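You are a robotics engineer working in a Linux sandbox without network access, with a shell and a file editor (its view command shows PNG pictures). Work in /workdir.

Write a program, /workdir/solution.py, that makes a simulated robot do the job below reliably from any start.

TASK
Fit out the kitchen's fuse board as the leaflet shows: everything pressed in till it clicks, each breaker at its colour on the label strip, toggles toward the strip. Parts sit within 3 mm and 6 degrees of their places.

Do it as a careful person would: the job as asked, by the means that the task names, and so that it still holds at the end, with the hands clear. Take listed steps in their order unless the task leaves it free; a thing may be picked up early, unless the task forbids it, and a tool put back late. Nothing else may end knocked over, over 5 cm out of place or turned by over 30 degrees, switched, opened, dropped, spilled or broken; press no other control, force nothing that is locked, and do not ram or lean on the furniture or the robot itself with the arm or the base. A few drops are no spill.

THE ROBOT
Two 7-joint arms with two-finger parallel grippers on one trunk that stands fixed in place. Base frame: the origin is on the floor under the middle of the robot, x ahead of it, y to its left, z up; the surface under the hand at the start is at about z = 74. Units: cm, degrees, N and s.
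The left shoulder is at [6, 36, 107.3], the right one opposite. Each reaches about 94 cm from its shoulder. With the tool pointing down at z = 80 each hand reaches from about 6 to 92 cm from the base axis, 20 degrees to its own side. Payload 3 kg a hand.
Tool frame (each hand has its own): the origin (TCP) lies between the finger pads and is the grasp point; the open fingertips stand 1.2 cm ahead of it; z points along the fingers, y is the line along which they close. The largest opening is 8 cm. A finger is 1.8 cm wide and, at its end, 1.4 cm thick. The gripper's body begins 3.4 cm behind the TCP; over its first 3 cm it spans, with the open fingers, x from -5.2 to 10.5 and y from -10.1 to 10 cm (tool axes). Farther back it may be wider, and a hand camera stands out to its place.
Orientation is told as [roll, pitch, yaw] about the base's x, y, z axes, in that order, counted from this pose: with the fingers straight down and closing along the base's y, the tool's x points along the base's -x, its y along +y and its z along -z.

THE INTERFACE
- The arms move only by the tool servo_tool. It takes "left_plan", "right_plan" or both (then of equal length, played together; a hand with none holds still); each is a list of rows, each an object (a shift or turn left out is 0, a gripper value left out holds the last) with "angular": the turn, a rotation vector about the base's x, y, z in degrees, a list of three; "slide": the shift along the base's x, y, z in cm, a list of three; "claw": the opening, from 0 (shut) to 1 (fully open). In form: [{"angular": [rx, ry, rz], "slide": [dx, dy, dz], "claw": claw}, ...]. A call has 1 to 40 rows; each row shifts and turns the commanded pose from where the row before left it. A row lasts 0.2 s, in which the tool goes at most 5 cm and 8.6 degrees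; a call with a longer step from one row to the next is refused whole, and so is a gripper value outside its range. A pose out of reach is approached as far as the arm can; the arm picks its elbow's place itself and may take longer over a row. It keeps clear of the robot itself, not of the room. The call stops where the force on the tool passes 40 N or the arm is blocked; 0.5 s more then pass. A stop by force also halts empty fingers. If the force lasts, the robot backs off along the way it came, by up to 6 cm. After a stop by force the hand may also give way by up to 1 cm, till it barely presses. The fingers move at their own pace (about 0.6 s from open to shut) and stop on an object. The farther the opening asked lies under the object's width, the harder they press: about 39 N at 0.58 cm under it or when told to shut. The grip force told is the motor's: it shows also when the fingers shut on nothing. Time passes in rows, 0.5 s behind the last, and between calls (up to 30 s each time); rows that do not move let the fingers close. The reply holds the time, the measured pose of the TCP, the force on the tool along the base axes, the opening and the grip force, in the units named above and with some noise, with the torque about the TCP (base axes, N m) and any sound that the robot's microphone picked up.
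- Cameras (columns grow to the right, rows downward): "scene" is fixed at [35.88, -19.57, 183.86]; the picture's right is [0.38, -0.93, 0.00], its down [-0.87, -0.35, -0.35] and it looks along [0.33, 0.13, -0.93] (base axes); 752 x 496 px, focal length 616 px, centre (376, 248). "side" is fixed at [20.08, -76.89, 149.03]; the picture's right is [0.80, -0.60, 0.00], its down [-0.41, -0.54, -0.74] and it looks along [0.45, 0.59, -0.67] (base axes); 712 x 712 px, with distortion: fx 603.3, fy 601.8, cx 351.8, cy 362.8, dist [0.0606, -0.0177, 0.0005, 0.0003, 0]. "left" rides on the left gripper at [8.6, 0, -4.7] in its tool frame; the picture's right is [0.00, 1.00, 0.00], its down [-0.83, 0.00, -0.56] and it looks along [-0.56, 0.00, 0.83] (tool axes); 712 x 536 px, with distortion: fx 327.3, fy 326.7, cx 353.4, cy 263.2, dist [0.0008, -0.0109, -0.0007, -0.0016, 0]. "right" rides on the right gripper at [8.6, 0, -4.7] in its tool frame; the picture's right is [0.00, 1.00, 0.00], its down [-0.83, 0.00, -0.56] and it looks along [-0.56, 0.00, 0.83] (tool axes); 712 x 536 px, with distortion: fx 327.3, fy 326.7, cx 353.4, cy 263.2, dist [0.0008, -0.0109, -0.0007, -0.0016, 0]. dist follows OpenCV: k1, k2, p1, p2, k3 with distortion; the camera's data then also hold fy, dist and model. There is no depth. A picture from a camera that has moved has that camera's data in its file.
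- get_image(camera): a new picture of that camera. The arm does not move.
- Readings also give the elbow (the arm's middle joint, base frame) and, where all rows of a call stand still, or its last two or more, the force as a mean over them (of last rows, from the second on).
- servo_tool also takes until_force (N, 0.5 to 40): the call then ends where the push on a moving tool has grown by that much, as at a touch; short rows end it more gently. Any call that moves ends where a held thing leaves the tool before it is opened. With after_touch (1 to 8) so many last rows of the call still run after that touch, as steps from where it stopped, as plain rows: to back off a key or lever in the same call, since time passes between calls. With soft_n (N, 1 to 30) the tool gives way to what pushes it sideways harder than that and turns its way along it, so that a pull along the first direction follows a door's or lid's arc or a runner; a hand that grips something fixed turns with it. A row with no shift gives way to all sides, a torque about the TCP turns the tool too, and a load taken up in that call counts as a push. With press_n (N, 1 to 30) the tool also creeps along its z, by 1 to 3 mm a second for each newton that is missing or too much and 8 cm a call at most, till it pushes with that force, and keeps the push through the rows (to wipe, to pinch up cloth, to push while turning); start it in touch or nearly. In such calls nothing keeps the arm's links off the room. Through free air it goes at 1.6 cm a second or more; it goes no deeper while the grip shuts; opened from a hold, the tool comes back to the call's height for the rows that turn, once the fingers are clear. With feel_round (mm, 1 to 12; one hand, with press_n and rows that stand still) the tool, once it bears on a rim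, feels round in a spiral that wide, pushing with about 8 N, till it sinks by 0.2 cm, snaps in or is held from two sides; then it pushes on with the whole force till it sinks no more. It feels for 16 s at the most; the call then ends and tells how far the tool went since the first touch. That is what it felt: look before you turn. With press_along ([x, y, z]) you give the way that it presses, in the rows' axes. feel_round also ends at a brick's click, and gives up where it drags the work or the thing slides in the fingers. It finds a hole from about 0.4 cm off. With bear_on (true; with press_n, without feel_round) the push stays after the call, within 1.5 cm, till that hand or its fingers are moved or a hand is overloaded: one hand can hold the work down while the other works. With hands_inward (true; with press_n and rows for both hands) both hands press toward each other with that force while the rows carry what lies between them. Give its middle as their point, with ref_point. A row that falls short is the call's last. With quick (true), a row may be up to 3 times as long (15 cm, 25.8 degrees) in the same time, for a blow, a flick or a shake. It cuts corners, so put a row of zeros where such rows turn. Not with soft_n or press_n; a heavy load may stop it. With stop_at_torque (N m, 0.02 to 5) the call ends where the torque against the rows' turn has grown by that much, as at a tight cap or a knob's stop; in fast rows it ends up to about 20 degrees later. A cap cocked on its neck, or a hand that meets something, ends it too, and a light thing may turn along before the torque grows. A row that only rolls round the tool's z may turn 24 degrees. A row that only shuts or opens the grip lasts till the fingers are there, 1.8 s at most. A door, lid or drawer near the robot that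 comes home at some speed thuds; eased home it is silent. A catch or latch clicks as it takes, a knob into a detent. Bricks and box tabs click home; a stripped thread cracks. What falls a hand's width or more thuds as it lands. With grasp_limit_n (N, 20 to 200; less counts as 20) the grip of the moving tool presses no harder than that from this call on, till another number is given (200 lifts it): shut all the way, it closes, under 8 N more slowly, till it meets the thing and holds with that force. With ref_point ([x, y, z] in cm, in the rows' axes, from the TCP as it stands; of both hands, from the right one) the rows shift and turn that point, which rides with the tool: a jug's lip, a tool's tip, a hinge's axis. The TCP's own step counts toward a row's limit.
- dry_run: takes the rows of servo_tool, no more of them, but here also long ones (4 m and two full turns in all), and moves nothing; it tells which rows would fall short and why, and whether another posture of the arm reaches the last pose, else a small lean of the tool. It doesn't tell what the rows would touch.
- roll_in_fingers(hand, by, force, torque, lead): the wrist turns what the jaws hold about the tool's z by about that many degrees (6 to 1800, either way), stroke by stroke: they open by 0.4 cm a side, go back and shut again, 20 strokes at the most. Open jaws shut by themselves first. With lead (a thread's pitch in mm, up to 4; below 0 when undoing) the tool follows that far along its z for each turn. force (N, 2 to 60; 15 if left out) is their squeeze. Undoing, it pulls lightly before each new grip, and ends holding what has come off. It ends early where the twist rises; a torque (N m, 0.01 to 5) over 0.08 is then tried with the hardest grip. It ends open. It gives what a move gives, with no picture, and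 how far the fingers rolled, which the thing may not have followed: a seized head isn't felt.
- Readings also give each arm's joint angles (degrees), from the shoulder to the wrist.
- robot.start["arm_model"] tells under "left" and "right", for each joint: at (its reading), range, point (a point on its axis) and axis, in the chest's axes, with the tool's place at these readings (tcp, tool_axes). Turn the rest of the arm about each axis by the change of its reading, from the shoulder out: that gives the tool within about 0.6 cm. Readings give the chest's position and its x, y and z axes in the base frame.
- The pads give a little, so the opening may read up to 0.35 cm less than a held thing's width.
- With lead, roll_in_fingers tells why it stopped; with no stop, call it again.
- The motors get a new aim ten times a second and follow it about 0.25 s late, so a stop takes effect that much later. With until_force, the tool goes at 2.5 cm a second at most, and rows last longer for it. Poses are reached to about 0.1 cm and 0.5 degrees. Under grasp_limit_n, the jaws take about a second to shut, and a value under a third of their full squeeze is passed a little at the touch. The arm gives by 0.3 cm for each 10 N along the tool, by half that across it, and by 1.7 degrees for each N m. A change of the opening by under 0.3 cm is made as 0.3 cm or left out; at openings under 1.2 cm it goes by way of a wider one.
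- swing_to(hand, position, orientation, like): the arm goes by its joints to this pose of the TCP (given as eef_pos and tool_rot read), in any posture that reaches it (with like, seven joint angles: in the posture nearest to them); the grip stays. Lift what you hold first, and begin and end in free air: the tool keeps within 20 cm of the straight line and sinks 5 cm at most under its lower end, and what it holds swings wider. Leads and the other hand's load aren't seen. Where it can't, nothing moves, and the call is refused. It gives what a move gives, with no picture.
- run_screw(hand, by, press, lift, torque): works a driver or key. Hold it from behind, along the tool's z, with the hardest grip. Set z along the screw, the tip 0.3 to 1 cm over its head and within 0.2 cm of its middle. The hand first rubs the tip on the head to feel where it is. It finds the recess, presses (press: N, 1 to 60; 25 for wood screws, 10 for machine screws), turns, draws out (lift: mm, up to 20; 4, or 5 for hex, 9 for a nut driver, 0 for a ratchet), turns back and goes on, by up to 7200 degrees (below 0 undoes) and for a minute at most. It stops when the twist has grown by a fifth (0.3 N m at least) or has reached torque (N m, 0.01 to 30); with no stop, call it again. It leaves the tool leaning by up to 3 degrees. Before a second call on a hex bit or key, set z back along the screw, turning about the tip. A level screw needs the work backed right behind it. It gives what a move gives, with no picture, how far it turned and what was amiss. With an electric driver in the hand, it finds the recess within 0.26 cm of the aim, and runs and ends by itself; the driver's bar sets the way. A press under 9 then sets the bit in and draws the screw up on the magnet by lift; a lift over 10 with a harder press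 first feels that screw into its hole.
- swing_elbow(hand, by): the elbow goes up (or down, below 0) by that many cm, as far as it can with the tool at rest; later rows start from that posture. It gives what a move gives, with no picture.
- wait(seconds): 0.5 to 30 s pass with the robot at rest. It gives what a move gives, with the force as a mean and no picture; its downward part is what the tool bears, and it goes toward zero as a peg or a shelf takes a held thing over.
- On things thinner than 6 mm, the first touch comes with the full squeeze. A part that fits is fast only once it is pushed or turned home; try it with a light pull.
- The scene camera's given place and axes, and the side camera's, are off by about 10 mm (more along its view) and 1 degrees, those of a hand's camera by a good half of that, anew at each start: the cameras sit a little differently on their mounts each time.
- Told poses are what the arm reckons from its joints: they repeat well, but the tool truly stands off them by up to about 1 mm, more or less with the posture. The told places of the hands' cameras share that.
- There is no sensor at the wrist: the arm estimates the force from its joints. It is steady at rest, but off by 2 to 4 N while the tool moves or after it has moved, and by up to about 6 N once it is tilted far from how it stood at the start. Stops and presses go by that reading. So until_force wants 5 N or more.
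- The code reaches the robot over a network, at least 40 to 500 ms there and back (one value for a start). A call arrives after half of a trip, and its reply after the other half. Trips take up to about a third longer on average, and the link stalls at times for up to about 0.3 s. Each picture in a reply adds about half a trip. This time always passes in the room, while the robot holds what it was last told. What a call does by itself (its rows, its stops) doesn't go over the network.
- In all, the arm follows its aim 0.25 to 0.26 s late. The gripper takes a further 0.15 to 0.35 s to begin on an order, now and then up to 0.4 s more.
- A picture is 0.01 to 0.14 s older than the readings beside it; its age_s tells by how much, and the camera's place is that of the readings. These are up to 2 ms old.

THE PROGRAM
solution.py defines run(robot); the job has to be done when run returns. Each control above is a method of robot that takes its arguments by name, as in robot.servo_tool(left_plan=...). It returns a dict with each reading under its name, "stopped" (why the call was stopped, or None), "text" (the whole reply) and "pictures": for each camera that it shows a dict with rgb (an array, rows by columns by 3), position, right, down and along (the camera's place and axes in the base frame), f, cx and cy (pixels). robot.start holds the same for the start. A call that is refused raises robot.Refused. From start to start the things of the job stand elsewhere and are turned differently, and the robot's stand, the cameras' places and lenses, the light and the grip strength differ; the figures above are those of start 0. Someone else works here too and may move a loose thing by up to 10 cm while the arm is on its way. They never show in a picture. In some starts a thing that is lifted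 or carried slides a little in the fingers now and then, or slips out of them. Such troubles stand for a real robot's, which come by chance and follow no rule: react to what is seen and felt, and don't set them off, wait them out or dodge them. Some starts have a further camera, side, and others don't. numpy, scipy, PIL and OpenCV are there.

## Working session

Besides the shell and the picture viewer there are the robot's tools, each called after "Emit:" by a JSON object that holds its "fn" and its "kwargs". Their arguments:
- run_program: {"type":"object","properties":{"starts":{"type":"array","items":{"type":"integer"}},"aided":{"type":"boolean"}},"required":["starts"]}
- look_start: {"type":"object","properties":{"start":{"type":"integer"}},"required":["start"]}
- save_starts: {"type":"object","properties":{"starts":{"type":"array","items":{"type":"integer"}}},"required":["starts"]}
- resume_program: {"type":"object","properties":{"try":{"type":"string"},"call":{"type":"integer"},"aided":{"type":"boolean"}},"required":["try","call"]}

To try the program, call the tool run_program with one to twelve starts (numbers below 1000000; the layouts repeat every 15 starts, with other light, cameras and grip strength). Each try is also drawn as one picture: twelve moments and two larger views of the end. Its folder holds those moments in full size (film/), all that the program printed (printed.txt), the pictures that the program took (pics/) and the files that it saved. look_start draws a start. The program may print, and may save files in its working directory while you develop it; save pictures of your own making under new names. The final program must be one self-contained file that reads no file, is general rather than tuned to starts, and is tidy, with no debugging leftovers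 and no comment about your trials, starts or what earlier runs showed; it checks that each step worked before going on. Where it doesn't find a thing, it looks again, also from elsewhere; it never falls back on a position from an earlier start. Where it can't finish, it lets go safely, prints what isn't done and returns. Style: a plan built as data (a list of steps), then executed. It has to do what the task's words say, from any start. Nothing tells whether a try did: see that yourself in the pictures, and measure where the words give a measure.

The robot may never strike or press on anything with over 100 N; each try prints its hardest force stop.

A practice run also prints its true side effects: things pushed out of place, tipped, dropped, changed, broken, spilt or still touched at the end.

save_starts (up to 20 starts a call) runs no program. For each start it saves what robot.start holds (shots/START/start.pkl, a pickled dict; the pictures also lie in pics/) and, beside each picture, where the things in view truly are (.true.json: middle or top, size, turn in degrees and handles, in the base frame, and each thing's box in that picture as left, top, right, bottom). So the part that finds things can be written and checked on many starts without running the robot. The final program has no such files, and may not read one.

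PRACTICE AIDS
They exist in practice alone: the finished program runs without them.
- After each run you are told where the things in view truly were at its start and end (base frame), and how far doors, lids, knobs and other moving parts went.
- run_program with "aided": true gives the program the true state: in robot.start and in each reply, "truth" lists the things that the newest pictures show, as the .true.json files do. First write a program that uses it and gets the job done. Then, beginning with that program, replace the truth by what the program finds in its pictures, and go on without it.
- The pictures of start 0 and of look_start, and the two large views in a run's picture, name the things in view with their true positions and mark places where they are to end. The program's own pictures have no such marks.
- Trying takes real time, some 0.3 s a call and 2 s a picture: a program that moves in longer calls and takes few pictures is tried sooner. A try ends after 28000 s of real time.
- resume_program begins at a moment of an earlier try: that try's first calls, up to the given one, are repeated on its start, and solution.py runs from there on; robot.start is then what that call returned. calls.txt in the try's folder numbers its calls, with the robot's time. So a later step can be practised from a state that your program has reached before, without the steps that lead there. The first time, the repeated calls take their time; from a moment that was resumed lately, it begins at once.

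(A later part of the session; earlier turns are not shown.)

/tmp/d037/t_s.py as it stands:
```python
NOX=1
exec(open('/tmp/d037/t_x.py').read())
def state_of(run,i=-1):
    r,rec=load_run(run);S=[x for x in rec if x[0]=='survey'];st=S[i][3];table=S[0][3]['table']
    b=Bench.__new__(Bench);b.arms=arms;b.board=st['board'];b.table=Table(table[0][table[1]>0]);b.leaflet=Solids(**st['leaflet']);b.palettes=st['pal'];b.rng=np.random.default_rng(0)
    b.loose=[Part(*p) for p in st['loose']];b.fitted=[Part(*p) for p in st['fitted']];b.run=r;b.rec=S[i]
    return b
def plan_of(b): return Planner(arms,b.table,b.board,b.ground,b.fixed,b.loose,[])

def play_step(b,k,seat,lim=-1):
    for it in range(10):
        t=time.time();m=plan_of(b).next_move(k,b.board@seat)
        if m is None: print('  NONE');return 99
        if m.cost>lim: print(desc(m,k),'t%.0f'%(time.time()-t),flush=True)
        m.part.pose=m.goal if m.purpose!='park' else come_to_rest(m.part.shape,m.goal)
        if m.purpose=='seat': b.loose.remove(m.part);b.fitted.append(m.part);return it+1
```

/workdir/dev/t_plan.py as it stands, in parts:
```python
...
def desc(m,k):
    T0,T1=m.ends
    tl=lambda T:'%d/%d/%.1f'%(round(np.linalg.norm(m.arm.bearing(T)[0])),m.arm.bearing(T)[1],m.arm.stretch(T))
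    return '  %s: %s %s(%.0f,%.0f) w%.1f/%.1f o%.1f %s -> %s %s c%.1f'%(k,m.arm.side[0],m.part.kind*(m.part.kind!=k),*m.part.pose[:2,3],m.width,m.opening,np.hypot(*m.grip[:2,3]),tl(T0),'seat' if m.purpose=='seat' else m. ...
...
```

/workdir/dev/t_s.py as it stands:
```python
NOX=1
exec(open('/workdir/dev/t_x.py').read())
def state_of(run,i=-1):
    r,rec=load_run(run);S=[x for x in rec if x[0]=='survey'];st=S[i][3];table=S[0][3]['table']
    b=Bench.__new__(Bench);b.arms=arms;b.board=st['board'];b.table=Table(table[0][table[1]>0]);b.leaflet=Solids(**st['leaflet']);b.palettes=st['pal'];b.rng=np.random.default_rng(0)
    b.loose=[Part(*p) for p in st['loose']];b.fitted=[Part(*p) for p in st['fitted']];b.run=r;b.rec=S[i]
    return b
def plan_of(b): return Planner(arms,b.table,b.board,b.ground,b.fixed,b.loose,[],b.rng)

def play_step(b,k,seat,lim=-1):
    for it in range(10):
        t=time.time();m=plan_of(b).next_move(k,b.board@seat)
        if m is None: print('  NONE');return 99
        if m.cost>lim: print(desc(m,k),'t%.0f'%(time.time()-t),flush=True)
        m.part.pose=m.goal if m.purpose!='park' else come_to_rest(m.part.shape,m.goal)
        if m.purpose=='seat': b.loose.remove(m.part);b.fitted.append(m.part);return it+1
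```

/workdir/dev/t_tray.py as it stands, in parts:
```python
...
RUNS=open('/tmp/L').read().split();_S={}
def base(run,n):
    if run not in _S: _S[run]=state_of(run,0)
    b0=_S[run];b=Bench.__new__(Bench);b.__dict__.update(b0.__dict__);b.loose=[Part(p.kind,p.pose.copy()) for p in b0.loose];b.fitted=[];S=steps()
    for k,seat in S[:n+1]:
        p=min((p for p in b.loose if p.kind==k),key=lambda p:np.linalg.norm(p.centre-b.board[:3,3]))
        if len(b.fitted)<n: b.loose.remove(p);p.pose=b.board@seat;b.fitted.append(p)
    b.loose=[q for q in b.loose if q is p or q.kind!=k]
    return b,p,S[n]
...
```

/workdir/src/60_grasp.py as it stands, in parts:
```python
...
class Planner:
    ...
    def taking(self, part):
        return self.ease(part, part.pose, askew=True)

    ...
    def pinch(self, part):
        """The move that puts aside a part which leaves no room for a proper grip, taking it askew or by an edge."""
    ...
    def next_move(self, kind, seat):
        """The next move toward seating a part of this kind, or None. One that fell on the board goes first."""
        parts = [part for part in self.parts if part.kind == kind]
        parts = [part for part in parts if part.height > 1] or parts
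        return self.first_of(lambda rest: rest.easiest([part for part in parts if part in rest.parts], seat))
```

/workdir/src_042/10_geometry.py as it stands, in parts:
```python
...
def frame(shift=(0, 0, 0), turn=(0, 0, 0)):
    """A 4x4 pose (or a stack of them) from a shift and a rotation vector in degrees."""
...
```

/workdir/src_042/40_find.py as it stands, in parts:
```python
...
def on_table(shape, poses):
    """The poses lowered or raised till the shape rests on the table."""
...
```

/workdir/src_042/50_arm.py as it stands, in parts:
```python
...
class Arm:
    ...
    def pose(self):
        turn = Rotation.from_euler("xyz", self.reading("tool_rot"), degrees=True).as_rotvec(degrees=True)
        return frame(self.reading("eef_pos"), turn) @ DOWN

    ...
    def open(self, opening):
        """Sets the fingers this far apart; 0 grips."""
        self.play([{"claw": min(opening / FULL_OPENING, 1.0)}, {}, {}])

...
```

```bash
cd /workdir; export OMP_NUM_THREADS=1; cat > dev/t_mem.py <<'E'
import sys,tracemalloc
sys.argv[1:]=['x']
exec(open('/workdir/dev/t_tray.py').read())
def go(n,pose):
    b,p,(k,seat)=base(RUNS[5],n);p.pose=pose(p);pl=plan_of(b)
    for name,f in (('taking',lambda:pl.taking(p).min()),('pinch',lambda:pl.pinch(p).cost),('next',lambda:desc(pl.next_move(k,b.board@seat),k))):
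        tracemalloc.start();t=time.time();r=f();print(k,name,r,'peak MB',tracemalloc.get_traced_memory()[1]>>20,'t%.0f'%(time.time()-t),flush=True);tracemalloc.stop()
go(2,lambda p:frame((83.14,-27.12,77.2),(180,0,0)))
go(9,lambda p:on_table(p.shape,(frame((89.4,-25,0),(0,0,0))@frame(turn=(-90,0,0)))[None])[0])
E
python3 dev/t_mem.py; awk '/STAGED DROP white/{f=1} f' runs/044_start1251/log.txt | grep -v "^    " | head -40 | cut -c1-210;  grep -B14 -A3 '!.*met something' runs/044_start1249/log.txt | cut -c1-260 | head -30
```

```text
grommet taking 0.15853062 peak MB 7 t0
grommet pinch inf peak MB 193 t46
grommet next   grommet: r (83,-27) w3.0/4.6 o0.0 25/0/62.8 -> park[ 77. -64.] up102 53/-120/68.8 c35.6 peak MB 77 t47
blue module taking inf peak MB 1 t0
blue module pinch inf peak MB 225 t11
blue module next   blue module: r (89,-25) w0.0/0.0 o2.5 30/180/69.5 -> drag[ 87. -26.] up90 30/180/67.0 c69.5 peak MB 228 t21
STAGED DROP white module [  0.7  -10.07]
  INSPECT white module [ 67.14 -21.76  79.14] q0.25 4 -> [ 67.12 -21.69  79.03] up[-0.53 -0.68 -0.5 ] q0.33 []
parts t255 missing [] puru(64.2,-55.3,-0 q0.80) orau(61.3,0.7,6 q0.81) greu(77.1,18.9,8 q0.84) puru(59.1,15.4,-7 q0.64) blau(76.2,-64.4,-90 q0.73) whiu(64.8,26.2,-8 q0.87) whiu(67.1,-21.7,6 q0.33 z79.0 up[-0.53
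MOVE c784 for white module label 7 of the strip: right white module [ 67.12 -21.69  79.03] w1.7/3.0 tilt39 head77 st47.7 -> park[ 68.73 -45.15] up90 tilt15 head30 st52.0 cost 18.9 t39.8
  place [-0.    0.17  0.09]/[ 0.8  0.3 -0.3] share 0.81 True
  !take: the hand met something on its way down to the white module
  INSPECT white module [ 67.13 -21.79  79.16] q0.24 4 -> [ 67.11 -21.72  79.03] up[-0.52 -0.7  -0.49] q0.33 []
parts t156 missing [] puru(64.2,-55.3,-1 q0.78) orau(61.3,0.7,6 q0.79) greu(77.1,18.9,8 q0.82) puru(59.1,15.4,-7 q0.65) blau(76.2,-64.5,-90 q0.77) whiu(64.8,26.2,-8 q0.86) whiu(67.1,-21.7,4 q0.33 z79.0 up[-0.52
MOVE c840 for white module label 7 of the strip: right white module [ 67.11 -21.72  79.03] w1.7/2.8 tilt42 head-95 st46.7 -> park[ 73.23 -40.64] up90 tilt20 head60 st61.2 cost 20.7 t46.0
  place [ 0.12  0.07 -0.16]/[ 0.6  0.8 -0.1] share 0.84 True
  !take: the hand met something on its way down to the white module
  INSPECT white module [ 67.15 -21.79  79.15] q0.27 4 -> [ 67.12 -21.78  79.01] up[-0.53 -0.72 -0.45] q0.25 []
parts t226 missing [] puru(64.2,-55.3,-1 q0.80) orau(61.3,0.7,6 q0.79) greu(77.1,19.0,8 q0.81) puru(59.1,15.4,-7 q0.64) blau(76.2,-64.5,-90 q0.80) whiu(64.8,26.2,-8 q0.89) whiu(67.1,-21.8,3 q0.25 z79.0 up[-0.53
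MOVE c898 for white module label 7 of the strip: right white module [ 67.12 -21.78  79.01] w1.7/3.5 tilt53 head49 st53.1 -> park[ 68.29 -43.5 ] up90 tilt10 head0 st58.9 cost 21.5 t35.6
  place [-0.11 -0.03  0.03]/[-1.1 -0.5 -0. ] share 0.71 True
  !take: the hand met something on its way down to the white module
  INSPECT white module [ 67.11 -21.81  79.08] q0.25 4 -> [ 67.1  -21.76  78.99] up[-0.52 -0.7  -0.49] q0.31 []
parts t136 missing [] puru(64.2,-55.3,0 q0.78) orau(61.4,0.7,6 q0.76) greu(77.1,19.0,8 q0.84) puru(59.1,15.4,-7 q0.63) blau(76.2,-64.5,-90 q0.76) whiu(64.8,26.2,-8 q0.89) whiu(67.1,-21.8,4 q0.31 z79.0 up[-0.52 
MOVE c955 for white module label 7 of the strip: right white module [ 67.1  -21.76  78.99] w1.7/3.2 tilt25 head93 st45.3 -> park[ 71.59 -46.8 ] up90 tilt45 head90 st61.9 cost 21.7 t31.2
  place [-0.14  0.04  0.03]/[ 0.7  0.3 -0.5] share 0.77 True
  !take: the hand met something on its way down to the white module
  INSPECT white module [ 67.06 -21.98  79.12] q0.29 4 -> [ 67.01 -22.    79.1 ] up[-0.52 -0.72 -0.46] q0.29 []
parts t245 missing [] puru(64.2,-55.4,-1 q0.78) orau(61.3,0.7,5 q0.80) greu(77.1,19.0,8 q0.79) puru(59.1,15.4,-7 q0.63) blau(76.2,-64.5,-90 q0.80) whiu(64.8,26.2,-8 q0.87) whiu(67.0,-22.0,4 q0.29 z79.1 up[-0.52
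MOVE c1011 for white module label 7 of the strip: right white module [ 67.01 -22.    79.1 ] w4.6/6.7 tilt42 head-10 st47.0 -> park[ 74.89 -43.49] up90 tilt10 head90 st58.1 cost 21.5 t31.5
  place [-0.16  0.28 -0.17]/[ 1.6 -1.1 -0.3] share 0.70 True
  !take: the hand met something on its way down to the white module
  INSPECT white module [ 67.05 -22.    79.12] q0.27 4 -> [ 67.04 -21.98  79.1 ] up[-0.52 -0.73 -0.45] q0.35 []
parts t71 missing [] puru(64.2,-55.3,-1 q0.77) orau(61.3,0.7,6 q0.78) greu(77.1,19.0,8 q0.81) puru(59.1,15.4,-7 q0.65) blau(76.2,-64.4,-90 q0.78) whiu(64.8,26.2,-8 q0.90) whiu(67.0,-22.0,4 q0.35 z79.1 up[-0.52 
MOVE c1067 for white module label 7 of the strip: right white module [ 67.04 -21.98  79.1 ] w4.6/6.6 tilt30 head169 st49.8 -> park[ 68.73 -41.85] up90 tilt25 head60 st53.7 cost 21.8 t13.1
  place [-0.    0.36  0.07]/[ 2.4 -0.5 -3. ] share 0.70 True
  !check_hold: the white module is not held as it was taken
  !set_down: the white module is not held as it was taken
  INSPECT white module [ 72.29 -40.57  78.07] q0.77 4 -> [ 72.25 -40.59  78.07] up[-1.  0. -0.] q0.63 []
parts t74 missing [] puru(64.2,-55.3,-1 q0.79) orau(61.3,0.7,6 q0.81) greu(77.1,19.0,8 q0.80) puru(59.1,15.4,-7 q0.63) blau(76.2,-64.4,-90 q0.78) whiu(64.8,26.2,-8 q0.91) whiu(72.2,-40.6,-93 q0.63 z78.1 up[-1. 
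MOVE c1135 for white module label 7 of the strip: left white module [64.79 26.24 77.3 ] w4.5/6.1 tilt0 head-98 st51.2 -> park[68.59  7.5 ] up0 tilt0 head-120 st60.3 cost 8.7 t12.1
  place [-0.01 -0.05 -0.  ]/[-0.   0.   0.3] share 0.18 True
  hold [-0.02 -0.03 -0.03]/[-0.6 -0.1  0.1] share 0.80 of 2
MOVE c1152 for white module label 7 of the strip: right white module [68.59  7.5  77.3 ] w4.5/6.1 tilt0 head60 st67.5 -> SEAT tilt0 head90 st59.3 cost 0.9 t3.8
  place [ 0.07  0.07 -0.  ]/[ 0.   0.  -0.8] share 0.76 True
  hold [ 0.05  0.05 -0.02]/[ 0.2 -0.3  0.3] share 0.94 of 2
    c980 elbow right [15.9, 55.7, -13.1, 64.8, 12.2, 60.6, 82.8] None
  INSPECT purple module [ 81.88 -23.61  77.76] q0.40 4 -> [ 81.86 -23.62  77.73] up[-0.   -0.93 -0.38] q0.38 [('purple breaker', [82.0, -23.5, 77.7], 114)]
parts t201 missing [] orau(76.3,16.2,-2 q0.79) greu(71.2,21.0,3 q0.89) puru(63.2,13.2,-5 q0.74) whiu(59.7,27.3,14 q0.75) puru(81.9,-23.6,-68 q0.38 z77.7 up[-0.   -0.93 -0.38])
MOVE c982 for purple module label 9 of the strip: right purple module [ 81.86 -23.62  77.73] w4.6/6.1 tilt7 head121 st69.5 -> park[ 76.85 -43.52] up90 tilt0 head90 st65.4 cost 19.9 t53.3
    c983 r n3  [82.2, -25.83, 86.13] [0.2, -0.1, -80.5] F [-0.9, 1.7, 0.0] op 6.09 0.1 t 2532.5 ['stops so far: 3, the hardest at 41 N']
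    c984 r n31  [79.9, -21.21, 84.65] [7.0, -2.5, 120.5] F [0.4, 1.9, 1.5] op 6.09 0.1 t 2539.9 ['stops so far: 3, the hardest at 41 N']
    c985 elbow right [9.1, 59.2, 3.9, 57.9, -3.5, 70.4, -107.8] None
  place [ 0.04 -0.25 -0.1 ]/[-0.9  0.5 -1.3] share 0.82 True
    c987 r n2  [79.86, -21.26, 84.63] [8.1, -0.9, 120.3] F [0.0, 3.0, 0.3] op 6.09 0.0 t 2543.9 ['stops so far: 3, the hardest at 41 N']
    c988 r n13 until=6  [79.81, -21.3, 79.01] [8.1, -0.9, 120.8] F [0.0, 2.0, 3.9] op 6.09 0.1 t 2547.3 ['stops so far: 3, the hardest at 41 N']
    c989 r n2 until=8  [79.91, -21.28, 78.96] [7.8, -1.3, 120.3] F [0.2, 3.5, 3.0] op 6.09 0.1 t 2548.7 ['stops so far: 3, the hardest at 41 N']
    c990 r n3  [79.89, -21.28, 78.99] [7.8, -1.3, 120.4] F [0.0, 2.9, 2.8] op 4.96 48.0 t 2551.2 ['stops so far: 3, the hardest at 41 N']
    c991 r n3  [79.89, -21.28, 78.98] [7.8, -1.2, 120.3] F [-0.2, 2.9, 2.8] op 5.0 24.6 t 2552.7 ['stops so far: 3, the hardest at 41 N']
    c992 r n11  [79.75, -28.16, 82.92] [2.0, -1.9, 107.4] F [-2.2, 4.9, 5.3] op 4.93 21.9 t 2558.3 ['stops so far: 4, the hardest at 55 N', 'stopped in row 8 (right hand): the force on the tool passed its limit at 55 N (the reading']
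  !set_down: the hand met something on its way
    c993 r n26  [80.7, -29.56, 84.71] [-0.8, -2.0, 83.3] F [-0.4, 2.9, 5.1] op 4.83 16.4 t 2590.1 ['stops so far: 5, the hardest at 55 N', 'stopped in row 6 (right hand): the force on the tool passed its limit at 46 N (the reading']
    c994 r n28 until=6  [80.72, -29.53, 84.71] [-0.9, -2.0, 83.4] F [-0.8, 4.0, 1.2] op 4.83 16.3 t 2591.6 ['stops so far: 5, the hardest at 55 N', 'stopped in row 3 (right hand): the force on the tool changed by as much as was asked; the ']
    c995 r n3  [80.65, -29.56, 84.67] [-1.0, -2.0, 83.5] F [-0.1, 5.8, 2.3] op 6.22 0.0 t 2593.6 ['stops so far: 5, the hardest at 55 N']
```

```bash
cd /workdir; ls; wc -l src/*.py; cat build.sh; nproc; free -m
```

```text
build.sh
dev
pics
runs
shots
solution.py
src
src_020
src_025
src_026
src_026a
src_026b
src_027
src_029
src_032
src_033
src_035
src_037
src_040
src_042
src_rake
start0
v
   139 src/10_geometry.py
   166 src/20_shapes.py
   169 src/30_view.py
   382 src/40_find.py
   209 src/50_arm.py
   367 src/60_grasp.py
   293 src/70_bench.py
   230 src/80_job.py
    86 src/90_debug.py
  2041 total
#!/bin/bash
cd /workdir
python3 - "$1" <<'P'
import sys,glob,ast
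fs=sorted(glob.glob('src/[0-8]*.py' if sys.argv[1]=='final' else 'src/[0-9]*.py'))
s='\n\n\n'.join(open(f).read().strip('\n') for f in fs)+'\n'
ast.parse(s);open('solution.py','w').write(s);print(s.count('\n'),'lines',sys.argv[1] or 'dev')
P
2
               total        used        free      shared  buff/cache   available
Mem:            3984         341        3536          13         345        3643
Swap:              0           0           0
```

```bash
cd /workdir; cat src/60_grasp.py
```

```text
# --------------------------------------------------------- choosing a grip

TABLE = Solids.of([(0, 200, -200, 200, TABLE_Z - 5, TABLE_Z)])
EXTRA_MOVE = 6.0
CLEARING = 2 * EXTRA_MOVE  # the cost of putting a neighbour aside
LAST_RESORT = 10 * EXTRA_MOVE  # the cost of sliding a part about
LONG_SHOT = 100 * EXTRA_MOVE  # the cost of stirring up a part in the hope that it comes to lie better
PADS = np.array([(x, side, z) for side in (-1, 1) for x in (-0.7, -0.25, 0.25, 0.7) for z in (-0.6, -0.2, 0.2, 0.6, 1)])
PINCH_SHIFTS = (-1.5, 0, -1.2), (1.5, 0, 0)  # how far a makeshift hold may stray from a grip, in the tool frame
RAIL_SPOTS = [(RAIL_X, y, RAIL_TOP) for y in range(-9, 10, 3)]  # where small parts can change hands inside the tray
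# For a part that has fallen over: the turns that it can rest at, each with the leans from which it tips into that.
TURNING_OVER = {"grommet": {(0, 0, 0): [(0, 20, 0)], (0, 90, 0): [(0, 102, 0)]},
                "bar": {(0, 0, 0): [(0, 15, 0), (0, -15, 0)], (0, 90, 0): [(0, 110, 0)], (0, -90, 0): [(0, -110, 0)]},
                "module": {turn: [] for turn in ((0, 0, 0), (90, 0, 0), (-90, 0, 0), (0, 90, 0), (0, -90, 0))}}


def grips_on(axis, span):
    """Tool poses that close along one axis of a box from all round it, the fingertips just inside its far faces."""
    box, closing = Solids.of(span), np.eye(3)[axis]
    start = np.eye(4)
    start[:3, 1:3] = np.c_[closing, UP if axis < 2 else (0, 1, 0)]
    start[:3, 0] = np.cross(start[:3, 1], start[:3, 2])
    tools = frame(turn=np.outer(np.arange(0, 360, 5), closing)) @ start @ np.array([[np.eye(4)], [HALF_TURN]])
    across, along = tools[..., :3, 0], tools[..., :3, 2]
    depth = box.half - 1.2 * abs(along) - 0.9 * abs(across)
    tools[..., :3, 3] = box.mid + np.sign(along) * depth * (abs(along) > 0.45)
    return tools.reshape(-1, 4, 4)


def handles_of(kind):
    """Where the pads can bear on a part, as rows of closing axis, box and how much less it is liked."""
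    if kind == "grommet":
        return [(1, (-1.3, 1.3, -1.49, 1.49, 0.87, 1.45), 0.5), (1, (-0.9, 0.9, -1.49, 1.49, 0.3, 1.45), 0)]
    if kind.endswith("bar"):
        return ([(1, (-x, x, -3.5, 3.5, z, 1.9), cost) for x, z, cost in ((1.3, 0.3, 0), (0.5, 0.3, 1), (1.3, 0.85, 2))]
                + [(0, (-0.7, 0.7, y - 1.3, y + 1.3, z, 1.9), cost + abs(y))
                   for y in (-2.5, -1.2, 0, 1.2, 2.5) for z, cost in ((0.3, 0.5), (0.85, 2))]
                + [(2, (-0.5, 0.5, -1.3, 1.3, 0, 2.5), 2)])
    side = SHAPES[kind].solids.half[0, 1]
    inner = (0.2 - side, side - 0.2)
    return ([(0, (-2.25, 2.25, -1.7, 1.1, 4.8, 6.6), 0), (0, (-2.25, 2.25, *inner, 4.8, 6.6), 0.5),
             (2, (-0.4, 1.6, *inner, 0.4, 6.6), 2)]
            + [(1, (-1.3, 1.3, -side, side, z, 6.6), cost) for z, cost in ((3.4, 0.3), (4.6, 1))]
            + [(1, (x - 1.3, x + 1.3, -side, side, 0.4, 3.4), 2) for x in (-2.3, 2.3)]
            + [(1, (x - 1.0, x + 1.0, -side, side, 2.6, 4.62), 10) for x in (-3.0, 3.0)]
            + [(2, (x - 1.0, x + 1.0, *inner, 0, 4.62), 3) for x in (-3.4, 3.4)])


class Grips:
    """The ways to hold one kind of part, as tool poses in its frame by turn and grip.

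    A grommet can be held at any turn. A bar can be taken by opposite corners, or askew across
    its sides, since the closing jaws then straighten it."""

    def __init__(self, kind):
        self.solids, found = SHAPES[kind].solids, []
        for axis, span, cost in handles_of(kind):
            tools, width = grips_on(axis, span), span[2 * axis + 1] - span[2 * axis]
            gaps = hand_at(tools, width + 1.0).gaps(self.solids, 1).reshape(len(tools), -1)
            clear = (gaps > np.where(FINGER_SIDES, 0.1, 0.4)).all(1)
            found += [(tool, width, cost) for tool in tools[clear]]
        found += [(frame(turn=(0, 0, turn)) @ tool, 7.05, cost + 6) for tool, width, cost in found
                  if kind.endswith("bar") and width > 6 for turn in (-15, 15)]
        tools, self.widths, costs = map(np.array, zip(*found))
        spins = np.arange(0, 360, 15 if kind == "grommet" else 360)
        self.skews = np.array((0, -15, 15, -30, 30, -45, 45) if kind.endswith("bar") else 0 * spins, float)[:, None]
        self.tools = frame(turn=spins[:, None, None] * UP) @ tools
        skews, off_centre = abs(self.skews), np.hypot(*tools[:, :2, 3].T)
        self.openings = np.minimum(self.widths + 1.6 + 3 * np.tan(np.radians(skews)), FULL_OPENING)
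        self.costs = np.where(skews > np.select([self.widths > 2.8, abs(tools[:, 1, 3]) > 1.8], [0, 30], 45), np.inf,
                              costs + 3 * (skews > 0) + (skews / 12) ** 2)
        # Pressing home wants a push through the part's middle, and the camera above the part.
        slant, by_corners = tilt_of(tools) - (20 if kind == "grommet" else 10), abs(tools[:, :3, 1]).max(1) < 0.99
        self.pressing = 10 * np.maximum(off_centre - 1, 0) + (np.maximum(slant, 0) / 4) ** 2 + 100 * by_corners

    def at(self, pose, askew=False):
        """The tool poses on a part at a pose; those askew, which come last, only if asked for."""
        skews = self.skews if askew else self.skews[self.skews[:, 0] == 0]
        tools = pose @ self.tools
        return nudged(tools, skews[..., None] * (0, 0, 0, 0, 0, 1), tools[..., :3, 3])

    def pinches(self, pose, rng, count=60000):
        """Makeshift holds on a part at a pose: the grip that each strays from, the tool's pose once the jaws have
        straightened the part, its pose before that, the opening and the cost."""
        choices = rng.choice(np.flatnonzero((pose @ self.tools[0])[:, 2, 2] < 0), count)
        widths, held = self.widths[choices], self.tools[0, choices] @ frame(rng.uniform(*PINCH_SHIFTS, (count, 3)))
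        skews = rng.uniform(-1, 1, (count, 3)) * np.outer(np.where(widths < 2.8, 45, 25), (1, 0, 1))
        askew, skew = held @ frame(turn=skews), np.linalg.norm(skews, axis=1)
        openings = np.minimum(widths + 1.0 + rng.uniform(0, 4, count) * np.sin(np.radians(skew)), FULL_OPENING)
        live, bearing = np.flatnonzero(tilt_of(pose @ askew) < 55), np.zeros(count)
        pads = PADS * (1, 0, 1) + np.multiply.outer(widths[live] / 2 - 0.1, PADS * (0, 1, 0))
        pads = pads @ held[live, :3, :3].swapaxes(1, 2) + held[live, None, :3, 3]
        bearing[live] = self.solids.contains(pads.reshape(-1, 3)).reshape(len(live), 2, -1).all(1).mean(1)
        live = np.flatnonzero(bearing > 0.24)[:count // 5]
        live = live[hand_at(askew[live], openings[live]).gaps(self.solids, 1).reshape(len(live), -1).min(1) > 0.2]
        return choices[live], held[live], askew[live], openings[live], 2 / bearing[live] + (skew[live] / 12) ** 2


GRIPS = {kind: Grips(kind) for kind in SHAPES}


@dataclass
class Move:
    """One arm brings a part to a goal: to "seat" it, to "park" it for a while or to "drag" it there.

    Or it uses the part to "hook" another, the catch, which it then draws from the goal along the pull."""
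    purpose: str
    arm: Arm
    part: Part
    goal: np.ndarray
    cost: float
    approach: np.ndarray
    grip: np.ndarray
    opening: float = 0.0
    width: float = 0.0
    choice: int = 0
    catch: Part = None
    pull: np.ndarray = None

    @property
    def ends(self):
        """The tool's poses as it takes the part and as it leaves it."""
        return self.part.pose @ self.approach, self.goal @ self.grip


def by_tool(values):
    """Sums up values of an arm's solids for each of the tool poses that they stand for."""
    hands, forearms = np.split(values, [len(values) // (len(HAND) + len(ELBOW_DRIFTS)) * len(HAND)])
    return hands.reshape(-1, len(HAND)).sum(1) + forearms.reshape(-1, len(ELBOW_DRIFTS)).mean(1)


def crowding(body, obstacles):
    """The cost of an arm's nearness to obstacles at each tool pose; inf where they would touch."""
    gaps = body.gaps(obstacles, 0.9)
    return by_tool(np.where(gaps < 0.15, np.inf, (0.9 - gaps) ** 2))


@dataclass
class Planner:
    """Chooses the next move among the things as they stand, shunning pairs of (arm, tool pose) that failed."""
    arms: list
    table: Table
    board: np.ndarray
    ground: Solids
    fixed: Solids
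    parts: list
    shunned: list
    rng: np.random.Generator

    def obstacles(self, part):
        return self.fixed + solids_of(other for other in self.parts if other is not part)

    def pinning(self, *parts):
        """The planner for which these parts have to stay where they are."""
        return replace(self, fixed=self.fixed + solids_of(parts), parts=[p for p in self.parts if p not in parts])

    def rate(self, part, tools, openings, widths):
        """The cost of each of a row of tool poses for each arm, with that of clearing neighbours out of the way."""
        costs = np.array([arm.strain(tools) for arm in self.arms])
        for arm, arm_costs in zip(self.arms, costs):
            live = np.isfinite(arm_costs)
            body = arm.solids(tools[live], openings[live], widths[live])
            arm_costs[live] += np.where(by_tool(body.gaps(self.ground, 0.1) < 0.08), np.inf, crowding(body, self.fixed))
            for other in self.parts:
                if other is not part:
                    arm_costs[live] += np.minimum(crowding(body, other.solids), CLEARING)
        failures = np.zeros_like(costs)
        for arm, failed in self.shunned:
            unlike = np.linalg.norm((tools - failed)[:, :3] * (1, 1, 1, 0.1), axis=(1, 2))
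            failures[self.arms.index(arm)] += np.maximum(1 - unlike / 0.75, 0)
        return costs + 1.5 * EXTRA_MOVE * failures * np.maximum(failures, 1)

    def ease(self, part, pose, askew=False, wanted=True):
        """The cost of holding a part at a pose, by arm, turn and grip."""
        grips = GRIPS[part.kind]
        tools = grips.at(pose, askew)
        own, openings, widths = np.broadcast_arrays(grips.costs[:len(tools)], grips.openings[:len(tools)], grips.widths)
        live = np.isfinite(own) & wanted & (tools[..., 2, 2] < -0.4) & (abs(tools[..., 2, 1]) < 0.7)
        costs = np.full((len(self.arms), *live.shape), np.inf, np.float32)
        costs[:, live] = self.rate(part, tools[live], openings[live], widths[live]) + own[live] / 2
        return costs

    def taking(self, part):
        return self.ease(part, part.pose, askew=True)

    def able(self, costs):
        return [arm for arm, arm_costs in zip(self.arms, costs) if arm_costs.min() <= costs.min() + EXTRA_MOVE]

    def spots(self, part, obstacles, arm_sets, count, ample=9):
        """Roomy places well inside the table and within easy reach of one arm of each set, and what each costs."""
        points = self.table.grid[::3, ::3]
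        points = points[self.table.margin(points) > 4]
        margin = self.table.margin(points)
        room = Solids.of([(0, 0, 0, 0, 0, 7)]).at(frame(points)).gaps(obstacles + self.ground[1:], ample)
        distance = np.linalg.norm(points - part.centre, axis=1)
        costs = (ample - room) ** 2 / 16 + np.maximum(17 - margin, 0) ** 2 / 16 + distance / 25
        reach = [np.min([np.hypot(*(points - arm.shoulder).T[:2]) for arm in arms], 0) for arms in arm_sets]
        merit, chosen = costs + (np.maximum(np.array(reach) - 85 + ample, 0) ** 2).sum(0) / 2, []
        merit[room < 2] = np.inf
        for _ in range(count):
            chosen.append(merit.argmin())
            merit[np.linalg.norm(points - points[chosen[-1]], axis=1) < 4] = np.inf
        return list(zip(points[chosen], costs[chosen]))

    def stops(self, part, ends, keep_clear=NOTHING, also=()):
        """Resting poses that suit the grips used at the ends, with the costs of leaving and of retaking there."""
        obstacles, arm_sets = self.obstacles(part) + keep_clear, [self.able(costs) for costs in ends]
        among = self.pinning(*(other for other in self.parts if other is not part))
        wanted = np.full(len(GRIPS[part.kind].widths), not part.standing)
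        for costs in ends:
            wanted[np.argsort(costs.min((0, 1)))[:25]] = True
        if part.standing:
            rests, spots = {(0, 0, 0): []}, self.spots(part, obstacles, arm_sets, 10) + [(point, 0) for point in also]
        else:
            rests, spots = TURNING_OVER[part.sort], self.spots(part, obstacles, arm_sets, 3)
            spots += [spot for arms in arm_sets for spot in self.spots(part, obstacles, [arms], 3, ample=13)]
        stops, yaws = [], range(0, 360, 360 if part.standing and part.kind == "grommet" else 30)
        distinct = {tuple(point): cost for point, cost in spots}
        for (point, cost), yaw, (rest, leans) in itertools.product(distinct.items(), yaws, rests.items()):
            poses = flat(0, 0, yaw_of(self.board) + yaw) @ frame(turn=[rest, *leans])
            poses = on_table(part.shape, frame(point - poses[:, :3, :3] @ part.shape.centre) @ poses)
            poses = raised(poses, point[2] - TABLE_Z)
            if part.shape.solids.at(raised(poses, 1.05)).gaps(obstacles, 1).min() >= 1:
                resting, *leaning = (among.ease(part, pose, wanted=wanted) + cost / 2 for pose in poses)
                stops.append((poses[0], resting, resting))
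                stops += [(pose, leaving + 2, resting) for pose, leaving in zip(poses[1:], leaning)]
        return stops

    def cheapest(self, part, taking, goals, seat=None):
        """The best move, given the cost of taking the part and pairs of (pose, cost of leaving it there)."""
        grips = GRIPS[part.kind]
        totals = np.array([costs.min(1) for _, costs in goals]) + taking.min(1)
        goal, arm, choice = np.unravel_index(totals.argmin(), totals.shape)
        pose, leaving = goals[goal]
        here, there = ((costs[arm, :, choice].argmin(), choice) for costs in (taking, leaving))
        return Move("seat" if pose is seat else "park", self.arms[arm], part, pose, totals.min(),
                    np.linalg.inv(part.pose) @ grips.at(part.pose, askew=True)[here], grips.at(np.eye(4))[there],
                    grips.openings[here], grips.widths[choice], choice)

    def put_aside(self, part, taking, keep_clear=NOTHING):
        """The move that brings a part to a roomy place on the table."""
        goals = [(pose, leaving) for pose, leaving, _ in self.stops(part, [taking], keep_clear)]
        return self.cheapest(part, taking, goals or [(part.pose, taking[:, :1] + np.inf)])

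    def refuge(self, move):
        """The move that puts down a part which is held and cannot go on."""
        holding = np.full((len(self.arms), *GRIPS[move.part.kind].costs.shape), np.inf)
        holding[self.arms.index(move.arm), 0, move.choice] = 0
        return self.put_aside(move.part, holding)

    def pinch(self, part):
        """The move that puts aside a part which leaves no room for a proper grip, taking it askew or by an edge."""
        grips = GRIPS[part.kind]
        choices, held, askew, openings, own = grips.pinches(part.pose, self.rng)
        costs = self.rate(part, part.pose @ askew, openings, grips.widths[choices]) + own + 2 * EXTRA_MOVE
        taking = np.full((len(self.arms), *grips.costs.shape), np.inf)
        np.minimum.at(taking[:, 0].T, choices, costs.T)
        move = self.put_aside(part, taking)
        best = np.where(choices == move.choice, costs[self.arms.index(move.arm)], np.inf).argmin()
        return replace(move, approach=askew[best], grip=held[best], opening=openings[best])

    def detour(self, part, taking, seating, seat):
        """The first move of the easiest way to a seat by stops on the table or on the empty rail."""
        rail = [] if part.sort == "module" else apply(self.board, RAIL_SPOTS)
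        goals, stops = [(seat, seating)], self.stops(part, [taking, seating], also=rail)
        for _ in range(4):
            onward = np.min([costs.min(1) for _, costs in goals], 0)
            goals[1:] = [(pose, leaving + (retaking.min(1) + onward).min() + EXTRA_MOVE)
                         for pose, leaving, retaking in stops]
        return self.cheapest(part, taking, goals, seat)

    def hardship(self, part, pose):
        """How few and how awkward the ways are to take a part at a pose, and how far out it lies."""
        distance = min(np.hypot(*(apply(pose, part.shape.centre) - arm.shoulder)[:2]) for arm in self.arms)
        return 3 * max(distance - 86, 0) - 3 * np.log(np.exp(-self.ease(part, pose, askew=True) / 3.0).sum() + 1e-30)

    def prospect(self, part, way, limit):
        """The hardship after a part has slid through these poses; a long shot if it jams or doesn't beat the limit."""
        if self.table.margin(apply(way[-1], part.shape.centre)) < 4:
            return np.inf
        overlap = -part.shape.solids.grown(-0.2).at(way).gaps(self.obstacles(part), 0).min()
        hardship = limit if overlap else self.hardship(part, way[-1])
        if hardship < limit - 1:
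            return hardship
        return LONG_SHOT + 15 * overlap * np.linalg.norm((way[-1] - way[0])[:3, 3]) + 30 * self.rng.random()

    def drags(self, part):
        """Moves that slide a part, under the shut fingertips, to where it is easier to take."""
        tops = apply(part.pose, part.shape.skin[:, 0])
        slimness = np.ptp(tops[:, 2]) / np.ptp(part.shape.hull, axis=0)
        tops = tops[tops[:, 2] > tops[:, 2].max() - 0.1]
        tops = np.r_[tops[::len(tops) // 12 + 1], [tops.mean(0)]][:, None, None]
        tilts = np.arange(-45, 46, 15)[:, None, None]
        tools = tool_at((0, 0, 0), np.arange(0, 360, 15)) @ frame(turn=tilts * (0, 1, 0))
        tips = (tools[..., :3, :3] @ (np.sign(tilts) * (-0.9, 0, 0) + (0, 0, 1.2))[..., None])[..., 0]
        tools = (frame(tops - tips) @ tools).reshape(-1, 4, 4)
        shut, now = np.zeros(len(tools)), self.hardship(part, part.pose)
        touching = self.rate(part, tools, shut, shut) + np.linalg.norm((tools[:, :3, 3] - part.centre)[:, :2], axis=1)
        if touching.min() == np.inf:
            return
        for length, angle in itertools.product((2.5, 5, 7.5), np.radians(np.arange(0, 360, 15))):
            ahead = np.array([np.cos(angle), np.sin(angle), 0])
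            way = frame(np.linspace(0.5, length, 10)[:, None] * ahead)
            then = self.prospect(part, way @ part.pose, now)
            if then < np.inf:
                tipping = max((slimness * abs(ahead @ part.pose[:3, :3])).max() - 0.6, 0)
                costs = touching + self.rate(part, way[-1] @ tools, shut, shut) / 2 + then + length / 2 + 40 * tipping
                arm, touch = np.unravel_index(costs.argmin(), costs.shape)
                grip, cost = np.linalg.inv(part.pose) @ tools[touch], costs.min() + LAST_RESORT
                yield Move("drag", self.arms[arm], part, way[-1] @ part.pose, cost, grip, grip)

    def hooks(self, catch, module):
        """Moves that lay a module's notch over a part which is beyond the fingers, and draw that in."""
        others = self.pinning(*(part for part in self.parts if part not in (catch, module)))
        taking, now = self.pinning(catch).taking(module), self.hardship(catch, catch.pose)
        for yaw, end, length in itertools.product(range(0, 360, 15), (-1, 1), (4.5, 7.5)):
            turned = flat(*catch.centre[:2], yaw, 0)
            along, across, heights = apply(np.linalg.inv(turned) @ catch.pose, catch.shape.hull).T
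            under = abs(across) < module.shape.solids.half[0, 1] + 0.3
            top = heights[under].max()
            crest = end * along[under & (heights > top - NOTCH_Z - 0.2)]
            start = turned @ frame((end * (crest.max() + 0.3 - NOTCH_X), 0, top - NOTCH_Z))
            way = frame(np.linspace(0, length, 10)[:, None] * -end * turned[:3, 0])
            free = module.shape.solids.at(way @ start).gaps(others.fixed, 0.5).min() >= 0.5
            if free and np.ptp(crest) < 2 * NOTCH_X - 0.5:
                costs = others.ease(module, start) + others.ease(module, way[-1] @ start) / 2
                costs += self.prospect(catch, way @ catch.pose, now) + LAST_RESORT
                move = self.cheapest(module, taking, [(start, costs)])
                yield replace(move, purpose="hook", catch=catch, pull=way[-1])

    def easiest(self, parts, seat):
        """The first move of the easiest way to bring one of these parts to a seat, if its neighbours gave way."""
        ways = [(part, self.taking(part), 1.5 * self.ease(part, seat) + GRIPS[part.kind].pressing) for part in parts]
        moves = [self.cheapest(part, taking, [(seat, seating)], seat) for part, taking, seating in ways]
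        for part, taking, seating in sorted(ways, key=lambda way: way[1].min()):
            if min(move.cost for move in moves) > max(2 * EXTRA_MOVE, taking.min()):
                moves.append(self.detour(part, taking, seating, seat))
        if min(move.cost for move in moves) > 12 * EXTRA_MOVE:
            moves += [self.pinch(part) for part in parts if not part.standing]
            moves += [move for part in parts for move in self.drags(part)]
        if min(move.cost for move in moves) > LONG_SHOT:
            modules = [part for part in self.parts if part.sort == "module" and part.standing and part not in parts]
            for part in parts:
                modules.sort(key=lambda module: np.linalg.norm(module.centre - part.centre))
                moves += [move for module in modules[:3] for move in self.hooks(part, module)]
        return min(moves, key=lambda move: move.cost)

    def first_of(self, choose, keep_clear=NOTHING):
        """The move that choose(planner) gives, or one that takes a neighbour out of its way; None if there is none."""
        move = choose(self)
        if not np.isfinite(move.cost):
            return None
        body = move.arm.solids(np.array(move.ends), move.opening, move.width)
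        blockers = [p for p in self.parts if p is not move.part and crowding(body, p.solids).max() >= CLEARING]
        if not blockers:
            return move
        blocker = min(blockers, key=lambda part: self.pinning(move.part).taking(part).min())
        zone = keep_clear + body.grown(1.0)
        return (self.pinning(move.part).first_of(lambda rest: rest.put_aside(blocker, rest.taking(blocker), zone), zone)
                or self.pinning(blocker).first_of(choose, keep_clear))

    def next_move(self, kind, seat):
        """The next move toward seating a part of this kind, or None. One that fell on the board goes first."""
        parts = [part for part in self.parts if part.kind == kind]
        parts = [part for part in parts if part.height > 1] or parts
        return self.first_of(lambda rest: rest.easiest([part for part in parts if part in rest.parts], seat))
```

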